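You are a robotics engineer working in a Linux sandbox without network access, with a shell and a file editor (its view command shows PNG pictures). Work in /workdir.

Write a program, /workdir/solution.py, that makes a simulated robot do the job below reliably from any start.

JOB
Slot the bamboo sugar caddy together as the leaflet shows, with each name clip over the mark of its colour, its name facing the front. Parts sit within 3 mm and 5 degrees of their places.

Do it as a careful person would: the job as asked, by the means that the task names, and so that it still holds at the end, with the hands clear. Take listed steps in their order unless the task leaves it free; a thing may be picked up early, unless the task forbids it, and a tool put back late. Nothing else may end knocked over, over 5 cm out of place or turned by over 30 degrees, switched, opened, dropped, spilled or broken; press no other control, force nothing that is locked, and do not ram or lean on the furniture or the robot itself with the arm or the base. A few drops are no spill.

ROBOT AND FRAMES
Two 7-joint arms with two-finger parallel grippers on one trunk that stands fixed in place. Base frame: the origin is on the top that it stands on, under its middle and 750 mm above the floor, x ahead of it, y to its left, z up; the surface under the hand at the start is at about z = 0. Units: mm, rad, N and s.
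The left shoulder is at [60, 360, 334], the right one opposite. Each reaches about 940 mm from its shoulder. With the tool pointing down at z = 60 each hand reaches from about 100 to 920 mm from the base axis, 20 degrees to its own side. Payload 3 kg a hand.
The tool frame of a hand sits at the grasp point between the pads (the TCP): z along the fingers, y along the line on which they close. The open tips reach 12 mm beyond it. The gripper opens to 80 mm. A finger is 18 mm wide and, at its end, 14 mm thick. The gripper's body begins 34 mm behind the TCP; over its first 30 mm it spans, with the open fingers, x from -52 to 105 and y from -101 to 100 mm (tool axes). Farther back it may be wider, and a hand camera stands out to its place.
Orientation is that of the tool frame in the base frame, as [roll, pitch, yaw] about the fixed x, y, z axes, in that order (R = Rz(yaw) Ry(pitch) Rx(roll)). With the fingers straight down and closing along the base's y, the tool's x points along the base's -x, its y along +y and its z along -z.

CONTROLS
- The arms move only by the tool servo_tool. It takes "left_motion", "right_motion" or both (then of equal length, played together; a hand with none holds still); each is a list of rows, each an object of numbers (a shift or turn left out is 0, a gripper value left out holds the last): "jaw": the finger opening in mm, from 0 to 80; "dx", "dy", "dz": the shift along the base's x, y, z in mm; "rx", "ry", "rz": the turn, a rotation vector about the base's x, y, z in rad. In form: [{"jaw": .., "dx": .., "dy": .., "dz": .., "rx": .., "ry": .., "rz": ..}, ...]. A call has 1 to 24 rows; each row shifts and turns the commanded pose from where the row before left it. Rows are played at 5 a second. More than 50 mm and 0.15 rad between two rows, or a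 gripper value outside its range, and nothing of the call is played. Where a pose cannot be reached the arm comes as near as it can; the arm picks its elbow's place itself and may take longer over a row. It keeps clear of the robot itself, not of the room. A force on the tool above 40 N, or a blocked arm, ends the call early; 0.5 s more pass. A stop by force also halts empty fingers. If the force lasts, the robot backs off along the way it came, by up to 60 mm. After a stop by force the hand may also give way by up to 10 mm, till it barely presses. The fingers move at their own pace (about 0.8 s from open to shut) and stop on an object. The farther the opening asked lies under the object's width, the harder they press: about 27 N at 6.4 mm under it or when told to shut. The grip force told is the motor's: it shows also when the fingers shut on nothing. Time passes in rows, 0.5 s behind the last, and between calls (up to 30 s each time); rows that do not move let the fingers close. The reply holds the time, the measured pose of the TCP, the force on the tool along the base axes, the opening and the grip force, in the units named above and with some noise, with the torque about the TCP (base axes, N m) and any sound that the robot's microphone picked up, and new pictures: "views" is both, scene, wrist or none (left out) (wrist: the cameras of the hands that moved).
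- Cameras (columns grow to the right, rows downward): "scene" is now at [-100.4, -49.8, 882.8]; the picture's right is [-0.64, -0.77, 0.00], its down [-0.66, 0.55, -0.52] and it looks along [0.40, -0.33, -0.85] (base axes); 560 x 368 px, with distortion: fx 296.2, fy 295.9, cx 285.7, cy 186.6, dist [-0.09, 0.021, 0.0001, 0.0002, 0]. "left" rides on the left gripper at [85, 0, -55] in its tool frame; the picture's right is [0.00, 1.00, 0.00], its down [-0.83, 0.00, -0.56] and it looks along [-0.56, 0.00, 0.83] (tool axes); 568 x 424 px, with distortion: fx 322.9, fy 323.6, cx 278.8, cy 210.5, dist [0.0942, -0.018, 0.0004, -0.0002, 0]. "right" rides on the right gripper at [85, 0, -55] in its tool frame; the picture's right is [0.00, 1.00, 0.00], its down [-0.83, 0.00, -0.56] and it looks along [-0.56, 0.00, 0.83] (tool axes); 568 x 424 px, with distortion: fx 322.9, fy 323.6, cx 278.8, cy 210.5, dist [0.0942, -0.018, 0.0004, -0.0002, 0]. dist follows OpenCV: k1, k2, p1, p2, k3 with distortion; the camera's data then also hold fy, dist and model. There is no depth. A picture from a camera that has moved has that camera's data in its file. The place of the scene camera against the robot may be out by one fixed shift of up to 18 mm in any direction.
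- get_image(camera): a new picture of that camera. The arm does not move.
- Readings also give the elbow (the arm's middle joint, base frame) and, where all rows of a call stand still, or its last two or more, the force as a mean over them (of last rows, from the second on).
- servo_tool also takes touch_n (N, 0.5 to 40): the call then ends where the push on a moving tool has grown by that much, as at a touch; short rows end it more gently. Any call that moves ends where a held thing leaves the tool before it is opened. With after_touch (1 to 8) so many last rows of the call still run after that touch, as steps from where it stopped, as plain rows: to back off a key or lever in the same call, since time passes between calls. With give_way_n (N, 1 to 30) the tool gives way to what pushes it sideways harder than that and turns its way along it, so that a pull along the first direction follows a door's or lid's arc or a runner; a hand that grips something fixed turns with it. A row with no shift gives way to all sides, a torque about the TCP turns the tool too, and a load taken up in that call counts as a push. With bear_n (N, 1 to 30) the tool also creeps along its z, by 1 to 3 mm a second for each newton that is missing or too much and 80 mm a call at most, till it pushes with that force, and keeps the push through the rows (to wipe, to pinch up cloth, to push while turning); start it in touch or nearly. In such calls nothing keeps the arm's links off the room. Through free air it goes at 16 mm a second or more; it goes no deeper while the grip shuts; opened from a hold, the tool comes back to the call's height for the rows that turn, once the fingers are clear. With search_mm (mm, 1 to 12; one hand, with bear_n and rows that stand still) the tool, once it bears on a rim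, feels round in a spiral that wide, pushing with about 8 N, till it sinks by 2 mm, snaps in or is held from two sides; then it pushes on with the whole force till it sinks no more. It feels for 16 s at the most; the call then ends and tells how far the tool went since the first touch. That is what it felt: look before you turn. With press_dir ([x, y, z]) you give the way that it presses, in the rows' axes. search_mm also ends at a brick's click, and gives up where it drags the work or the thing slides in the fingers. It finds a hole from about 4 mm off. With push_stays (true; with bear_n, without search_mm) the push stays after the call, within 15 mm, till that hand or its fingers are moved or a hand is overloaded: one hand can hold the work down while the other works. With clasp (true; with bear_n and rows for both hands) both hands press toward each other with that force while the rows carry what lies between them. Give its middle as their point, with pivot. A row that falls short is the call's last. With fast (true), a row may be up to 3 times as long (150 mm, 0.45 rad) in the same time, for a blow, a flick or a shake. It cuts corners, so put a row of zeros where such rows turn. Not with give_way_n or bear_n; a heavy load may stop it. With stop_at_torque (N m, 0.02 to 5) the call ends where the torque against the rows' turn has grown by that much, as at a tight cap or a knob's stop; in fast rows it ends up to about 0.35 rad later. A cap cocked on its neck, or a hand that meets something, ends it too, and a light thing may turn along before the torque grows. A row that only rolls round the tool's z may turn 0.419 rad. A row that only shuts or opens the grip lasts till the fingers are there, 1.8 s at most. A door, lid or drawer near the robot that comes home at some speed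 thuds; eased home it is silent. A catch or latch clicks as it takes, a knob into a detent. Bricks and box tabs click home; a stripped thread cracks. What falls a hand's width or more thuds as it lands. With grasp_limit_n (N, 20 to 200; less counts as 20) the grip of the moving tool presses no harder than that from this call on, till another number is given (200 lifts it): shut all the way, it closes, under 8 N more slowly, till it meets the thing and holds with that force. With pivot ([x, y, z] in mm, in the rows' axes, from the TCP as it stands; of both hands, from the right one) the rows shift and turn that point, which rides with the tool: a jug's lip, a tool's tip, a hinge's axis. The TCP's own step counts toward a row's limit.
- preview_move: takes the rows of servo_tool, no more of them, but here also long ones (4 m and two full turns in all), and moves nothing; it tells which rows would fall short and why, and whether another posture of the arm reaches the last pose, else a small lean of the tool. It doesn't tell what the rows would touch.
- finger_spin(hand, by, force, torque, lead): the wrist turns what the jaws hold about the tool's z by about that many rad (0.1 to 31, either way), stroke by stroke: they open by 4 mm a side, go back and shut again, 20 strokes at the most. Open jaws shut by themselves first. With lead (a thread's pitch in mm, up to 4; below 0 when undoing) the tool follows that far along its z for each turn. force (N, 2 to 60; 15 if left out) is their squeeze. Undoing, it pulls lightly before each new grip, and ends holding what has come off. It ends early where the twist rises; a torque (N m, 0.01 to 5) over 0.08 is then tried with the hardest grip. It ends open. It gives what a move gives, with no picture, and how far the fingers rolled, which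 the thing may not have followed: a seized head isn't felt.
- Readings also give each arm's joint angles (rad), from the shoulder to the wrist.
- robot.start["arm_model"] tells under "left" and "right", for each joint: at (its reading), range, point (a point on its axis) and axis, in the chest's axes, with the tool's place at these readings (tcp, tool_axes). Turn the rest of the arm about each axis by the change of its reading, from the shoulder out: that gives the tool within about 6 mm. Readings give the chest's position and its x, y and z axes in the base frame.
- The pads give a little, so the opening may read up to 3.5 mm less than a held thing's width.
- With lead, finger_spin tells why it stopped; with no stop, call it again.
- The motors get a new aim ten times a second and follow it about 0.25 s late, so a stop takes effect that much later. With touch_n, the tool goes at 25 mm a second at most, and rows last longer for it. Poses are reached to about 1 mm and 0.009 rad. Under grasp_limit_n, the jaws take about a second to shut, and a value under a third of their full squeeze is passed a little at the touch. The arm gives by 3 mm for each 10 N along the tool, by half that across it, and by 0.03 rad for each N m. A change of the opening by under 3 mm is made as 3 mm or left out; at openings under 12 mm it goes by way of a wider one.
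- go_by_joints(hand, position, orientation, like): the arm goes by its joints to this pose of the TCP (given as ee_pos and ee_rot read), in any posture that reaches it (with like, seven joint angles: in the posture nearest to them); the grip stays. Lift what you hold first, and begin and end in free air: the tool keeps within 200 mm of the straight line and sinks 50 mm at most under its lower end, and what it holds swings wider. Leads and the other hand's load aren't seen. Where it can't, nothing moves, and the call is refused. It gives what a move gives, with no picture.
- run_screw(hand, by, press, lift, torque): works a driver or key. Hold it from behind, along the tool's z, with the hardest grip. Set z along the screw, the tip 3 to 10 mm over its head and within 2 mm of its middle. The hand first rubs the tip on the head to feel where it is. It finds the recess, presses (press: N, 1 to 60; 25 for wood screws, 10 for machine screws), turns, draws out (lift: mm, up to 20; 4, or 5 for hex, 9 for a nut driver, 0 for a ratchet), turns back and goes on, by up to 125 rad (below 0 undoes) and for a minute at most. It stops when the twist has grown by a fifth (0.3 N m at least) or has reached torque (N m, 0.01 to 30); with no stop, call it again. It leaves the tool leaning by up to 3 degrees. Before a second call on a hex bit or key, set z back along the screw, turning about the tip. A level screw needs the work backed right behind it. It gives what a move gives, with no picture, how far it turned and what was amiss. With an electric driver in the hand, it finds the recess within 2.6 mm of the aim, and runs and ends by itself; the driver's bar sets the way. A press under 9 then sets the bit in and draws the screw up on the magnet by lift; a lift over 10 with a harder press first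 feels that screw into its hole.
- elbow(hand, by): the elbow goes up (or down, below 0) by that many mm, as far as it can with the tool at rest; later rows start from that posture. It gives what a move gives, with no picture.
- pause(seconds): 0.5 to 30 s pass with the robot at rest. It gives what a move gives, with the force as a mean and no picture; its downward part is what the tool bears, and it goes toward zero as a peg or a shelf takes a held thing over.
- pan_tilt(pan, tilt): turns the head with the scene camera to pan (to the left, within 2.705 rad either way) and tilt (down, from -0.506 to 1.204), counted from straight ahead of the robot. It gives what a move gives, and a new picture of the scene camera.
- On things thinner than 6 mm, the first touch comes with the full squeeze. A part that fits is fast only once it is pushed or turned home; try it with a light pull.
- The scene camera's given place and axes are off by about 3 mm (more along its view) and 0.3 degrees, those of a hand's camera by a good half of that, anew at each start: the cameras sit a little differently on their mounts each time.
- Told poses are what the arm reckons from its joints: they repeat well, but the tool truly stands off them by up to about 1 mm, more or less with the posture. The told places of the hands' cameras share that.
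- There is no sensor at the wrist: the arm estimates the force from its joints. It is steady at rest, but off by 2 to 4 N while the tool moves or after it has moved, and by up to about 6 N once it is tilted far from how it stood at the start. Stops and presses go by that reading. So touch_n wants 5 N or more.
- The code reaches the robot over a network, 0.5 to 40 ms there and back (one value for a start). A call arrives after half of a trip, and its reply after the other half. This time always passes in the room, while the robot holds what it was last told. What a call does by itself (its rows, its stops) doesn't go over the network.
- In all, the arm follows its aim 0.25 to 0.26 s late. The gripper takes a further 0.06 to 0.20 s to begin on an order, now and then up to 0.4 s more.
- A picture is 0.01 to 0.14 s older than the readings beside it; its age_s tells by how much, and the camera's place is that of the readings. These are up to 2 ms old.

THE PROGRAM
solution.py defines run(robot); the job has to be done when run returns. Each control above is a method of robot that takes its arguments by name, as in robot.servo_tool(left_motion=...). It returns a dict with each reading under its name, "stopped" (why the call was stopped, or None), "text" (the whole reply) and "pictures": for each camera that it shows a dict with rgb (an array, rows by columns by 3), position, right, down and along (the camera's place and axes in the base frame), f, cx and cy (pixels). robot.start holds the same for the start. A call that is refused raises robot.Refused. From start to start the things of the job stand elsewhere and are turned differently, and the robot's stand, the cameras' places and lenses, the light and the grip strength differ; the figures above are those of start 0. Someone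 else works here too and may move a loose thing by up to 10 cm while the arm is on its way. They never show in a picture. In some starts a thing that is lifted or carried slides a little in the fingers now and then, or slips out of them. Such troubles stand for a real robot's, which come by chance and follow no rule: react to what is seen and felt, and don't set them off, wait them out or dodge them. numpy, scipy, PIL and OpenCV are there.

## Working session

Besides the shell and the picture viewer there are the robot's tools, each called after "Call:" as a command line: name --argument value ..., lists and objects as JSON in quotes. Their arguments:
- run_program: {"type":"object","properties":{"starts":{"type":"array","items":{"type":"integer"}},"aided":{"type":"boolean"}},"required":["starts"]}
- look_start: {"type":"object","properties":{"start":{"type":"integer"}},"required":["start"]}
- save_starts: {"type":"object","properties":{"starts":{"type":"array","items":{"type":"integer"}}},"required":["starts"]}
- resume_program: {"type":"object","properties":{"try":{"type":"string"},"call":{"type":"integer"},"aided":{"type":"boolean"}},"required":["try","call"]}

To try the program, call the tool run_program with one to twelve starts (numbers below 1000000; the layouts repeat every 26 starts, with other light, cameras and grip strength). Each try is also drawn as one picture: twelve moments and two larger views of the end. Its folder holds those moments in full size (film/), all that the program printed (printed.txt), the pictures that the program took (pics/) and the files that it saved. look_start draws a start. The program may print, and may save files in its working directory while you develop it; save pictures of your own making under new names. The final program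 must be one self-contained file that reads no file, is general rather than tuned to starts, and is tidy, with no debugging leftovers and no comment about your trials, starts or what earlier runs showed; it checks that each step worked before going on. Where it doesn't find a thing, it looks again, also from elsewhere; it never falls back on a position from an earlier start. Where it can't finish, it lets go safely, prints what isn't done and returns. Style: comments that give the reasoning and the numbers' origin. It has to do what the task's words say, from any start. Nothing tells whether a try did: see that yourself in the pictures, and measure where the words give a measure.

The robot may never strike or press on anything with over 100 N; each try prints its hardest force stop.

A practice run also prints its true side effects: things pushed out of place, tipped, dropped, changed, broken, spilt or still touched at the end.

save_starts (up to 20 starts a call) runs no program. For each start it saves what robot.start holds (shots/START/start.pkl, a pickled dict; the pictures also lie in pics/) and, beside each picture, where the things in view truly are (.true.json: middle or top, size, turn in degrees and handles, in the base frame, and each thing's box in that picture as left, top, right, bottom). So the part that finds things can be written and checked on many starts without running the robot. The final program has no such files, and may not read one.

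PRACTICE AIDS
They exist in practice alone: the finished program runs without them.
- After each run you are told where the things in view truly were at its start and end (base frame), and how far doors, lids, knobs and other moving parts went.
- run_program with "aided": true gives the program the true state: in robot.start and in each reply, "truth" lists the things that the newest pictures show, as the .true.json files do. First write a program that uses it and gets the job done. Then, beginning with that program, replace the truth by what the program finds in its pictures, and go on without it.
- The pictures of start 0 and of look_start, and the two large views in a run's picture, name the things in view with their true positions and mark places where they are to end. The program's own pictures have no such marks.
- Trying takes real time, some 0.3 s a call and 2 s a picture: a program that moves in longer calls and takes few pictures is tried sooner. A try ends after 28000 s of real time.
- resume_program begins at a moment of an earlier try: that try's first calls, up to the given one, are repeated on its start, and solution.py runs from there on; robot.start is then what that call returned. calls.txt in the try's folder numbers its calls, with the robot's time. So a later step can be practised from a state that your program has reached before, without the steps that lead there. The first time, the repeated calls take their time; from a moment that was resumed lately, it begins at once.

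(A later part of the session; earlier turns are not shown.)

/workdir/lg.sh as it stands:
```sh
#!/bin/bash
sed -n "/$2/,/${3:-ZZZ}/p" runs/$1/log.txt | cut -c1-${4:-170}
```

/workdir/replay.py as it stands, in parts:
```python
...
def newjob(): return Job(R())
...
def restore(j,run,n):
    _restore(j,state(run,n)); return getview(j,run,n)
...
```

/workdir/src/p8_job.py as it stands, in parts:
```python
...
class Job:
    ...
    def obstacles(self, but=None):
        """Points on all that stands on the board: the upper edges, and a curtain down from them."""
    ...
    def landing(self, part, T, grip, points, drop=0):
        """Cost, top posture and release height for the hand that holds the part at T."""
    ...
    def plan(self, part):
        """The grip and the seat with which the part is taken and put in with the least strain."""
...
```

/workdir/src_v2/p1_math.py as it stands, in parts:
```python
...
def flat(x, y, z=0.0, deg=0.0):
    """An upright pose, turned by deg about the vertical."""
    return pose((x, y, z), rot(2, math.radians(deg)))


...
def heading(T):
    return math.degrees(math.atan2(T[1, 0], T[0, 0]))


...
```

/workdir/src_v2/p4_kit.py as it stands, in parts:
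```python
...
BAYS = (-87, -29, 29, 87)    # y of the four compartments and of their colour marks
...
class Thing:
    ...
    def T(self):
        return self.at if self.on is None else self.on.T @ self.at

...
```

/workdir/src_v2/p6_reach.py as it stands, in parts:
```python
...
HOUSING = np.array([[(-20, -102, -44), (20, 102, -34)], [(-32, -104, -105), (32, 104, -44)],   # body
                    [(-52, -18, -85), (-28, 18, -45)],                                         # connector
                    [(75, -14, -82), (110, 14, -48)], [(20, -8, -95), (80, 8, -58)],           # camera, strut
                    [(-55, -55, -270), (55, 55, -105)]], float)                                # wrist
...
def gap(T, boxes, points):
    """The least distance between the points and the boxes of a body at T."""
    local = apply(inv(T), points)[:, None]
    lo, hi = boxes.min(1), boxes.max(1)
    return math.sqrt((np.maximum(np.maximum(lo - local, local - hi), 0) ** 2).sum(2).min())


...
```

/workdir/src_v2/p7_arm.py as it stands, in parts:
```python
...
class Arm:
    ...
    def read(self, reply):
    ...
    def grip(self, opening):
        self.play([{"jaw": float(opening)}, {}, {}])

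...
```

```bash
cd /workdir && cat > /tmp/a.py <<'E'
exec(open('/workdir/replay.py').read())
j=newjob(); restore(j,'016_start11',90)
c=min(j.clips,key=lambda c:c.T[1,3]); pts=j.obstacles(but=c)
print(c.T,j.base.T@c.seats[0])
for g in c.grips:
    a=j.landing(c,c.T,g,pts); b=j.landing(c,j.base.T@c.seats[0],g,pts,c.drop)
    tool=c.T@g.at; t2=j.base.T@c.seats[0]@g.at
    print(f'{g.fuss:.1f} z{g.at[2,3]:.0f} lean {math.degrees(math.asin(g.at[2,0])):.0f} camx {tool[:2,0]} pick {a[0]:.1f} gap {gap(tool,HOUSING,pts):.1f} place {b[0]:.1f} s{b[2]} gap {gap(t2,HOUSING,pts):.1f}',b[1])
E
python3 /tmp/a.py
```

```text
[[  -0.     -1.     -0.    485.99]
 [   1.     -0.     -0.   -518.48]
 [   0.     -0.      1.     47.85]
 [   0.      0.      0.      1.  ]] [[   1.     -0.06   -0.    301.03]
 [   0.06    1.     -0.   -501.42]
 [   0.     -0.      1.     74.44]
 [   0.      0.      0.      1.  ]]
0.0 z-3 lean 0 camx [ 0. -1.] pick inf gap 4.4 place inf s0 gap 6.0 [-1.44 -1.21  1.04  2.95  0.99  1.31 -1.33]
0.0 z-3 lean 0 camx [-0.  1.] pick inf gap 4.4 place inf s0 gap 6.0 [ 0.4  -1.23 -1.05  2.94 -1.    1.33 -2.99]
2.0 z1 lean 0 camx [ 0. -1.] pick inf gap 8.4 place inf s0 gap 9.3 [-1.48 -1.27  1.06  2.93  1.01  1.38 -1.36]
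2.0 z1 lean 0 camx [-0.  1.] pick inf gap 8.4 place inf s0 gap 9.3 [ 0.4  -1.24 -1.04  2.94 -0.99  1.35 -2.99]
4.0 z5 lean 0 camx [ 0. -1.] pick inf gap 12.4 place inf s0 gap 12.2 [-1.48 -1.28  1.05  2.93  1.    1.39 -1.36]
4.0 z5 lean 0 camx [-0.  1.] pick inf gap 12.4 place inf s0 gap 12.2 [-1.46 -1.24  1.03  2.93  0.98  1.35  1.81]
0.2 z-3 lean 8 camx [ 0.   -0.99] pick inf gap 1.4 place 15.3 s6 gap 2.0 [-1.48 -1.17  1.09  2.88  0.87  1.34 -1.27]
0.2 z-3 lean 8 camx [-0.    0.99] pick 0.3 gap 6.0 place inf s0 gap 2.0 [ 0.26 -1.29 -1.06  3.02 -1.05  1.21 -3.05]
2.2 z1 lean 8 camx [ 0.   -0.99] pick inf gap 5.3 place 14.8 s2 gap 4.6 [-1.51 -1.22  1.1   2.87  0.9   1.39 -1.3 ]
2.2 z1 lean 8 camx [-0.    0.99] pick 1.2 gap 10.0 place inf s0 gap 4.6 [ 0.3  -1.36 -1.08  3.01 -1.08  1.28 -3.02]
4.2 z5 lean 8 camx [ 0.   -0.99] pick inf gap 9.3 place 13.7 s0 gap 7.7 [ 0.5  -1.13 -1.02  2.86 -0.91  1.43  0.18]
4.2 z5 lean 8 camx [-0.    0.99] pick 0.3 gap 14.0 place inf s0 gap 7.7 [ 0.27 -1.31 -1.04  3.01 -1.03  1.24 -3.05]
0.2 z-3 lean -8 camx [ 0.   -0.99] pick 0.3 gap 6.0 place inf s0 gap 2.0 [ 0.25 -1.28 -1.06  3.02 -1.04  1.2   0.09]
0.2 z-3 lean -8 camx [-0.    0.99] pick inf gap 1.4 place 15.5 s6 gap 2.0 [ 0.5  -1.13 -1.05  2.87 -0.93  1.42 -2.95]
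2.2 z1 lean -8 camx [ 0.   -0.99] pick 1.2 gap 10.0 place inf s0 gap 4.6 [ 0.29 -1.34 -1.08  3.01 -1.07  1.27  0.12]
2.2 z1 lean -8 camx [-0.    0.99] pick inf gap 5.3 place 13.7 s2 gap 4.6 [ 0.5  -1.14 -1.04  2.86 -0.92  1.43 -2.95]
4.2 z5 lean -8 camx [ 0.   -0.99] pick 0.3 gap 14.0 place inf s0 gap 7.7 [ 0.26 -1.3  -1.03  3.01 -1.02  1.22  0.09]
4.2 z5 lean -8 camx [-0.    0.99] pick inf gap 9.3 place 12.5 s0 gap 7.7 [ 0.54 -1.2  -1.05  2.85 -0.95  1.49 -2.92]
0.6 z-3 lean 16 camx [ 0.   -0.96] pick inf gap 0.0 place 2.8 s10 gap 0.0 [ 0.46 -0.86 -0.94  2.81 -0.74  1.36  0.09]
0.6 z-3 lean 16 camx [-0.    0.96] pick 0.1 gap 8.2 place inf s0 gap 0.0 [ 0.3  -0.44 -0.79  2.66  2.83 -0.58 -0.3 ]
2.6 z1 lean 16 camx [ 0.   -0.96] pick inf gap 1.6 place 2.6 s6 gap 1.2 [ 0.46 -0.87 -0.93  2.81 -0.74  1.37  0.09]
2.6 z1 lean 16 camx [-0.    0.96] pick 0.1 gap 12.1 place inf s0 gap 1.2 None
4.6 z5 lean 16 camx [ 0.   -0.96] pick inf gap 5.6 place 2.4 s2 gap 4.7 [ 0.46 -0.88 -0.93  2.8  -0.73  1.38  0.09]
4.6 z5 lean 16 camx [-0.    0.96] pick 0.1 gap 15.9 place inf s0 gap 4.7 None
0.6 z-3 lean -16 camx [ 0.   -0.96] pick 0.1 gap 8.2 place 35.7 s10 gap 0.0 [ 0.28 -0.43 -0.78  2.66  2.85 -0.57 -3.47]
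0.6 z-3 lean -16 camx [-0.    0.96] pick inf gap 0.0 place 2.8 s10 gap 0.0 [ 0.47 -0.87 -0.95  2.81 -0.75  1.36 -3.05]
2.6 z1 lean -16 camx [ 0.   -0.96] pick 0.1 gap 12.1 place inf s0 gap 1.2 None
2.6 z1 lean -16 camx [-0.    0.96] pick inf gap 1.6 place 2.6 s6 gap 1.2 [ 0.47 -0.88 -0.94  2.81 -0.75  1.38 -3.05]
4.6 z5 lean -16 camx [ 0.   -0.96] pick 0.1 gap 15.9 place inf s0 gap 4.7 None
4.6 z5 lean -16 camx [-0.    0.96] pick inf gap 5.6 place 2.4 s2 gap 4.7 [ 0.47 -0.89 -0.94  2.8  -0.74  1.39 -3.05]
1.4 z-3 lean 24 camx [ 0.   -0.91] pick inf gap 0.0 place inf s0 gap 0.0 [-0.42 -0.45 -0.    2.79 -0.2   1.19 -0.36]
1.4 z-3 lean 24 camx [-0.    0.91] pick 0.2 gap 10.9 place inf s0 gap 0.0 [-2.71  0.7   2.29  2.78  2.49 -0.55  0.06]
3.4 z1 lean 24 camx [ 0.   -0.91] pick inf gap 0.0 place 0.6 s10 gap 0.0 [-0.56 -0.46  0.15  2.78 -0.14  1.19 -0.42]
3.4 z1 lean 24 camx [-0.    0.91] pick 0.2 gap 14.6 place 32.2 s10 gap 0.0 [-2.79  0.64  2.32  2.75  2.62 -0.53 -0.09]
5.4 z5 lean 24 camx [ 0.   -0.91] pick inf gap 1.3 place 0.7 s6 gap 0.6 [-0.9  -0.52  0.5   2.78  0.03  1.19 -0.57]
5.4 z5 lean 24 camx [-0.    0.91] pick 0.2 gap 18.2 place 34.0 s6 gap 0.6 [-2.82  0.63  2.34  2.74  2.67 -0.53 -0.15]
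1.4 z-3 lean -24 camx [ 0.   -0.91] pick 0.2 gap 10.9 place inf s0 gap 0.0 [-2.69  0.71  2.28  2.78  2.46 -0.56 -3.05]
1.4 z-3 lean -24 camx [-0.    0.91] pick inf gap 0.0 place inf s0 gap 0.0 [-0.08 -0.47 -0.35  2.78 -0.34  1.23 -3.38]
3.4 z1 lean -24 camx [ 0.   -0.91] pick 0.2 gap 14.6 place 32.1 s10 gap 0.0 [-2.8   0.64  2.33  2.75  2.64 -0.53 -3.26]
3.4 z1 lean -24 camx [-0.    0.91] pick inf gap 0.0 place 0.7 s10 gap 0.0 [ 0.   -0.49 -0.43  2.77 -0.38  1.25 -3.35]
5.4 z5 lean -24 camx [ 0.   -0.91] pick 0.2 gap 18.2 place 34.5 s6 gap 0.6 [-2.82  0.63  2.34  2.74  2.66 -0.53 -3.29]
5.4 z5 lean -24 camx [-0.    0.91] pick inf gap 0.0 place 0.6 s6 gap 0.6 [ 0.07 -0.52 -0.5   2.76 -0.41  1.28 -3.32]
2.6 z-3 lean 32 camx [ 0.   -0.85] pick inf gap 0.0 place inf s0 gap 0.0 [-0.33 -0.34 -0.05  2.71 -0.25  1.3  -0.3 ]
2.6 z-3 lean 32 camx [-0.    0.85] pick 0.2 gap 14.6 place inf s0 gap 0.0 [ 0.19 -0.67 -0.82  2.8   2.79 -0.39 -0.39]
4.6 z1 lean 32 camx [ 0.   -0.85] pick inf gap 0.0 place 2.3 s10 gap 0.0 [-0.43 -0.35  0.05  2.7  -0.22  1.31 -0.33]
4.6 z1 lean 32 camx [-0.    0.85] pick 0.2 gap 17.5 place 13.4 s10 gap 0.0 [ 0.18 -0.68 -0.81  2.79  2.8  -0.41 -0.39]
6.6 z5 lean 32 camx [ 0.   -0.85] pick inf gap 0.0 place 0.5 s10 gap 0.0 [-0.42 -0.36  0.04  2.7  -0.22  1.32 -0.33]
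6.6 z5 lean 32 camx [-0.    0.85] pick 0.2 gap 20.8 place 11.2 s10 gap 0.0 [ 0.19 -0.69 -0.8   2.79  2.78 -0.42 -0.36]
4.0 z-3 lean 40 camx [ 0.   -0.77] pick inf gap 0.0 place inf s0 gap 0.0 [-0.31 -0.24 -0.04  2.63 -0.27  1.42 -0.27]
4.0 z-3 lean 40 camx [-0.    0.77] pick 0.3 gap 12.5 place inf s0 gap 0.0 [ 0.14 -0.78 -0.91  2.85  2.83 -0.31 -0.54]
6.0 z1 lean 40 camx [ 0.   -0.77] pick inf gap 0.0 place inf s0 gap 0.0 [-0.45 -0.25  0.1   2.63 -0.25  1.42 -0.3 ]
6.0 z1 lean 40 camx [-0.    0.77] pick 0.3 gap 15.9 place inf s0 gap 0.0 [ 0.14 -0.78 -0.89  2.85  2.83 -0.32 -0.54]
8.0 z5 lean 40 camx [ 0.   -0.77] pick inf gap 0.0 place 2.5 s10 gap 0.0 [-0.28 -0.26 -0.07  2.62 -0.27  1.44 -0.27]
8.0 z5 lean 40 camx [-0.    0.77] pick 0.3 gap 19.6 place 38.4 s10 gap 0.0 [ 0.13 -0.79 -0.88  2.84  2.84 -0.34 -0.54]
15.0 z13 lean 0 camx [1. 0.] pick 4.2 gap 8.6 place inf s0 gap 37.4 [-2.85  1.12  2.23  2.94 -0.85  1.25 -1.51]
15.0 z13 lean 0 camx [-1. -0.] pick 3.2 gap 8.6 place inf s0 gap 29.5 [ 2.25  0.83 -2.71  2.99  0.39  0.96  0.69]
15.2 z13 lean 10 camx [0.98 0.  ] pick inf gap 0.0 place inf s0 gap 26.0 [-0.05 -0.92 -0.49  3.04 -0.66  0.99 -1.63]
15.2 z13 lean 10 camx [-0.98 -0.  ] pick 3.3 gap 20.0 place 7.1 s4 gap 44.5 [-1.61 -1.15  0.99  2.85  0.94  1.5   0.15]
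15.2 z13 lean -10 camx [0.98 0.  ] pick 3.3 gap 20.0 place 7.7 s4 gap 44.5 [-1.6  -1.14  0.99  2.85  0.93  1.49 -2.99]
15.2 z13 lean -10 camx [-0.98 -0.  ] pick inf gap 0.0 place inf s0 gap 13.6 [-1.2  -1.19  0.94  3.01  0.82  1.11  0.45]
15.8 z13 lean 18 camx [0.95 0.  ] pick inf gap 0.0 place inf s0 gap 17.2 [ 0.31 -1.13 -0.77  3.03 -1.06  1.28 -1.3 ]
15.8 z13 lean 18 camx [-0.95 -0.  ] pick 3.4 gap 29.0 place 2.7 s4 gap 42.8 [-1.69 -1.02  0.98  2.79  0.89  1.55  0.12]
15.8 z13 lean -18 camx [0.95 0.  ] pick 3.4 gap 29.0 place 2.8 s4 gap 42.8 [-1.68 -1.01  0.98  2.79  0.88  1.54 -3.02]
15.8 z13 lean -18 camx [-0.95 -0.  ] pick inf gap 0.0 place inf s0 gap 11.7 [-1.24 -1.49  1.16  3.03  1.03  1.24  0.39]
16.6 z13 lean 25 camx [0.91 0.  ] pick inf gap 0.0 place inf s0 gap 10.6 [-2.5   1.43  2.19  3.03 -1.33  1.7  -1.09]
16.6 z13 lean 25 camx [-0.91 -0.  ] pick 3.5 gap 36.8 place 1.2 s4 gap 41.4 [-0.89 -0.52  0.17  2.8   0.4   1.22  0.54]
16.6 z13 lean -25 camx [0.91 0.  ] pick 3.5 gap 36.8 place 1.2 s4 gap 41.4 [-1.36 -0.63  0.63  2.78  0.62  1.35 -2.8 ]
16.6 z13 lean -25 camx [-0.91 -0.  ] pick inf gap 0.0 place inf s0 gap 8.8 [ 0.62 -1.4  -0.94  3.03 -1.31  1.67  2.05]
```

```bash
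cd /workdir && cat > /tmp/a.py <<'E'
exec(open('/workdir/replay.py').read())
j=newjob(); restore(j,'016_start11',90)
def table(j):
    c=j.clips[0]; j.scene.things=[t for t in j.scene.things if t not in j.clips[1:]]
    print('base',j.base.T[:2,3],round(heading(j.base.T)),'rail',j.rail.T[:2,3],round(heading(j.rail.T)))
    for x in (-110,110):
        for deg in (0,180):
            c.at=flat(x,0,40,deg); row=[]
            for y in BAYS:
                c.seats=[flat(82,y,66,90)]; p=j.plan(c)
                row.append('none' if p.grip is None else f"{p.cost:4.1f}{'E' if p.grip.width>20 else ' '} z{p.grip.at[2,3]:.0f} l{math.degrees(math.asin(p.grip.at[2,0])):.0f} s{p.short} q5 {p.place[4]:.1f}")
            print(c.T[:2,3],'name to',-c.T[:2,1],' | '.join(row),flush=True)
table(j)
j.rail.at=flat(541,-487,8,-90.6); j.wall_holder.at=flat(404,-178,8,-0.6); j.fin_holder.at=flat(378,-737,8,-.6); j.rear=-164
for b in (flat(361,-497,8,-97.6),flat(373,-470,8,-97.7)):
    j.base.at=b; table(j)
E
python3 /tmp/a.py
```

```text
base [ 324.98 -417.8 ] -87 rail [ 485.65 -413.48] 90
[ 486.01 -523.48] name to [1. 0.] 24.2E z13 l25 s6 q5 0.8 | 17.4  z5 l-8 s0 q5 -0.9 |  4.0  z1 l8 s2 q5 -0.1 |  0.9  z-3 l0 s2 q5 0.0
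[ 486.01 -523.48] name to [-1. -0.]  9.5  z1 l32 s10 q5 -0.7 |  3.8  z-3 l-16 s10 q5 -0.8 |  1.0  z-3 l8 s6 q5 -0.1 |  0.9  z-3 l0 s2 q5 0.0
[ 485.28 -303.48] name to [1. 0.]  9.6  z1 l32 s10 q5 -0.7 |  7.4  z1 l32 s10 q5 -0.2 |  7.3  z1 l32 s10 q5 -0.2 | 19.6E z13 l-18 s4 q5 0.4
[ 485.28 -303.48] name to [-1. -0.] none | 18.5  z5 l32 s10 q5 2.8 | 12.5  z1 l32 s10 q5 2.4 | 10.9  z1 l32 s10 q5 1.0
base [ 361. -497.] -98 rail [ 541. -487.] -91
[ 542.15 -377.01] name to [-1.    0.01] 29.4  z5 l16 s10 q5 -1.2 |  7.8  z-3 l-16 s10 q5 1.0 |  4.6  z5 l-8 s0 q5 0.3 |  2.6  z-3 l-16 s10 q5 0.6
[ 542.15 -377.01] name to [ 1.   -0.01]  3.3  z-3 l16 s10 q5 -0.3 |  1.4  z-3 l16 s10 q5 -0.1 |  1.4  z-3 l16 s10 q5 -0.2 |  4.5  z5 l8 s4 q5 -0.1
[ 539.85 -596.99] name to [-1.    0.01]  4.2  z1 l24 s10 q5 -0.2 |  2.2  z-3 l8 s6 q5 -0.1 |  2.1  z-3 l8 s6 q5 -0.1 |  2.2  z1 l0 s0 q5 0.0
[ 539.85 -596.99] name to [ 1.   -0.01]  8.1  z5 l8 s0 q5 0.8 |  4.4  z5 l8 s0 q5 -0.1 |  2.2  z1 l0 s0 q5 -0.0 |  2.2  z-3 l-8 s6 q5 0.2
base [ 373. -470.] -98 rail [ 541. -487.] -91
[ 542.15 -377.01] name to [-1.    0.01] none | 15.1  z1 l32 s10 q5 2.5 | 11.3  z1 l32 s10 q5 1.2 | 11.1  z1 l32 s10 q5 1.0
[ 542.15 -377.01] name to [ 1.   -0.01]  7.7  z1 l32 s10 q5 -0.3 |  7.7  z1 l32 s10 q5 -0.2 |  7.7  z1 l32 s10 q5 -0.2 | 20.1E z13 l-18 s4 q5 0.4
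[ 539.85 -596.99] name to [-1.    0.01]  4.2  z1 l24 s10 q5 -0.2 |  0.8  z-3 l8 s6 q5 -0.1 |  0.4  z-3 l0 s0 q5 -0.0 |  0.5  z-3 l0 s2 q5 0.0
[ 539.85 -596.99] name to [ 1.   -0.01]  8.7  z1 l-8 s2 q5 0.9 |  2.7  z1 l8 s2 q5 -0.1 |  0.4  z-3 l0 s0 q5 -0.0 |  0.5  z-3 l0 s2 q5 0.0
```

```bash
cd /workdir && for r in runs/01[3-6]_start*; do echo $r $(grep -m1 "clips \[" $r/log.txt) $(grep -m1 "search caddy" $r/log.txt | cut -c20-50); done; grep "search" runs/016_start37/log.txt | head -4; ./lg.sh 016_start37 "== plan name clip" "TROUBLE" 120 | grep "=="
```

```text
runs/013_start26 clips [(0.5, -29), (0.4, 87), (0.57, -87), (0.29, 29)] e [276.9 -513.7 7.3] -1.9 [829,
runs/013_start27 clips [(0.5, -29), (0.42, 87), (0.54, -87), (0.27, 29)] e [323.9 -466.7 6.2] 1.3 [822,
runs/013_start28 clips [(0.46, -29), (0.33, 87), (0.56, -87), (0.27, 29)] e [360.6 -516.7 5.6] 0.6 [807,
runs/013_start30 clips [(0.43, -29), (0.32, 87), (0.59, -87), (0.22, 29)] e [380.2 -456.2 8. ] -0.5 [734,
runs/013_start31 clips [(0.42, -29), (0.32, 87), (0.55, -87), (0.25, 29)] e [366.6 -471.2 7. ] -2.6 [728,
runs/013_start32 clips [(0.48, -29), (0.39, 87), (0.55, -87), (0.26, 29)] e [337.5 -479.1 9.1] 0.3 [818,
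runs/013_start33 e [336. -504.6 11.2] 2.1 [774,
runs/013_start34 clips [(0.24, 29), (0.57, -87), (0.31, 87), (0.43, -29)] e [360.9 -490.2 4.6] -1.0 [679,
runs/013_start35 clips [(0.41, -29), (0.33, 87), (0.59, -87), (0.24, 29)] e [332.6 -474.1 5. ] -0.4 [770,
runs/013_start36 clips [(0.44, -29), (0.33, 87), (0.58, -87), (0.23, 29)] e [314. -464.8 6.8] 0.1 [878, 8
runs/013_start39 clips [(0.43, -29), (0.35, 87), (0.5, -87), (0.24, 29)] e [295.5 -503.4 4.6] 0.9 [778,
runs/013_start41 clips [(0.22, 29), (0.54, -87), (0.33, 87), (0.42, -29)] e [309.3 -415.3 4.8] 0.4 [826,
runs/014_start30
runs/015_start11
runs/016_start11 clips [(0.42, -29), (0.32, 87), (0.58, -87), (0.23, 29)] e [324.9 -418.6 6.9] -86.5 0.66
runs/016_start19 e [361.2 -497.4 9.5] -97.6 0.64
runs/016_start30 clips [(0.45, -29), (0.32, 87), (0.59, -87), (0.24, 29)] e [380.2 -456.2 8. ] -0.5 0.65
runs/016_start33 clips [(0.43, -29), (0.36, 87), (0.58, -87), (0.25, 29)] e [336. -504.6 10.9] 2.1 0.64 7
runs/016_start36 clips [(0.24, 29), (0.58, -87), (0.32, 87), (0.41, -29)] e [314.1 -464.7 7. ] 0.1 0.71 7
runs/016_start37 clips [(0.5, -29), (0.44, 87), (0.56, -87), (0.26, 29)] e [322.2 -418.5 5.9] -87.1 0.52
   search caddy base [322.2 -418.5 5.9] -87.1 0.52 7.3s
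   search wall holder [348.1 -104.6 5.4] -0.1 0.69 7.8s
   search fin holder [328.9 -664.2 6.1] -0.4 0.63 6.0s
   search clip rail [483.6 -415.1 6. ] 90.1 0.48 3.8s
== plan name clip cost 18.4 fuss 6.6 short 10 [0. 0. 5.] lean 32 w 11.5 2.0s
== shunt
== plan name clip cost 17.9 fuss 4.2 short 0 [0. 0. 5.] lean -8 w 11.5 1.6s
== plan name clip cost 18.4 fuss 6.6 short 10 [0. 0. 5.] lean 32 w 11.5 1.9s
== plan name clip cost 11.8 fuss 0.0 short 10 [0. -0.1 5.7] lean 32 w 11.1 0.1s
== plan name clip cost 11.8 fuss 0.0 short 10 [0. -0.1 5.7] lean 32 w 11.1 0.1s
== plan name clip cost 11.8 fuss 0.0 short 10 [0. -0.1 5.7] lean 32 w 11.1 0.1s
== plan name clip cost 11.8 fuss 0.0 short 10 [0. -0.1 5.7] lean 32 w 11.1 0.1s
== plan name clip cost 11.8 fuss 0.0 short 10 [0. -0.1 5.7] lean 32 w 11.1 0.1s
== plan name clip cost 11.8 fuss 0.0 short 10 [0. -0.1 5.7] lean 32 w 11.1 0.1sgrep: runs/014_start30/log.txt: No such file or directory
grep: runs/014_start30/log.txt: No such file or directory
grep: runs/015_start11/log.txt: No such file or directory
grep: runs/015_start11/log.txt: No such file or directory
```

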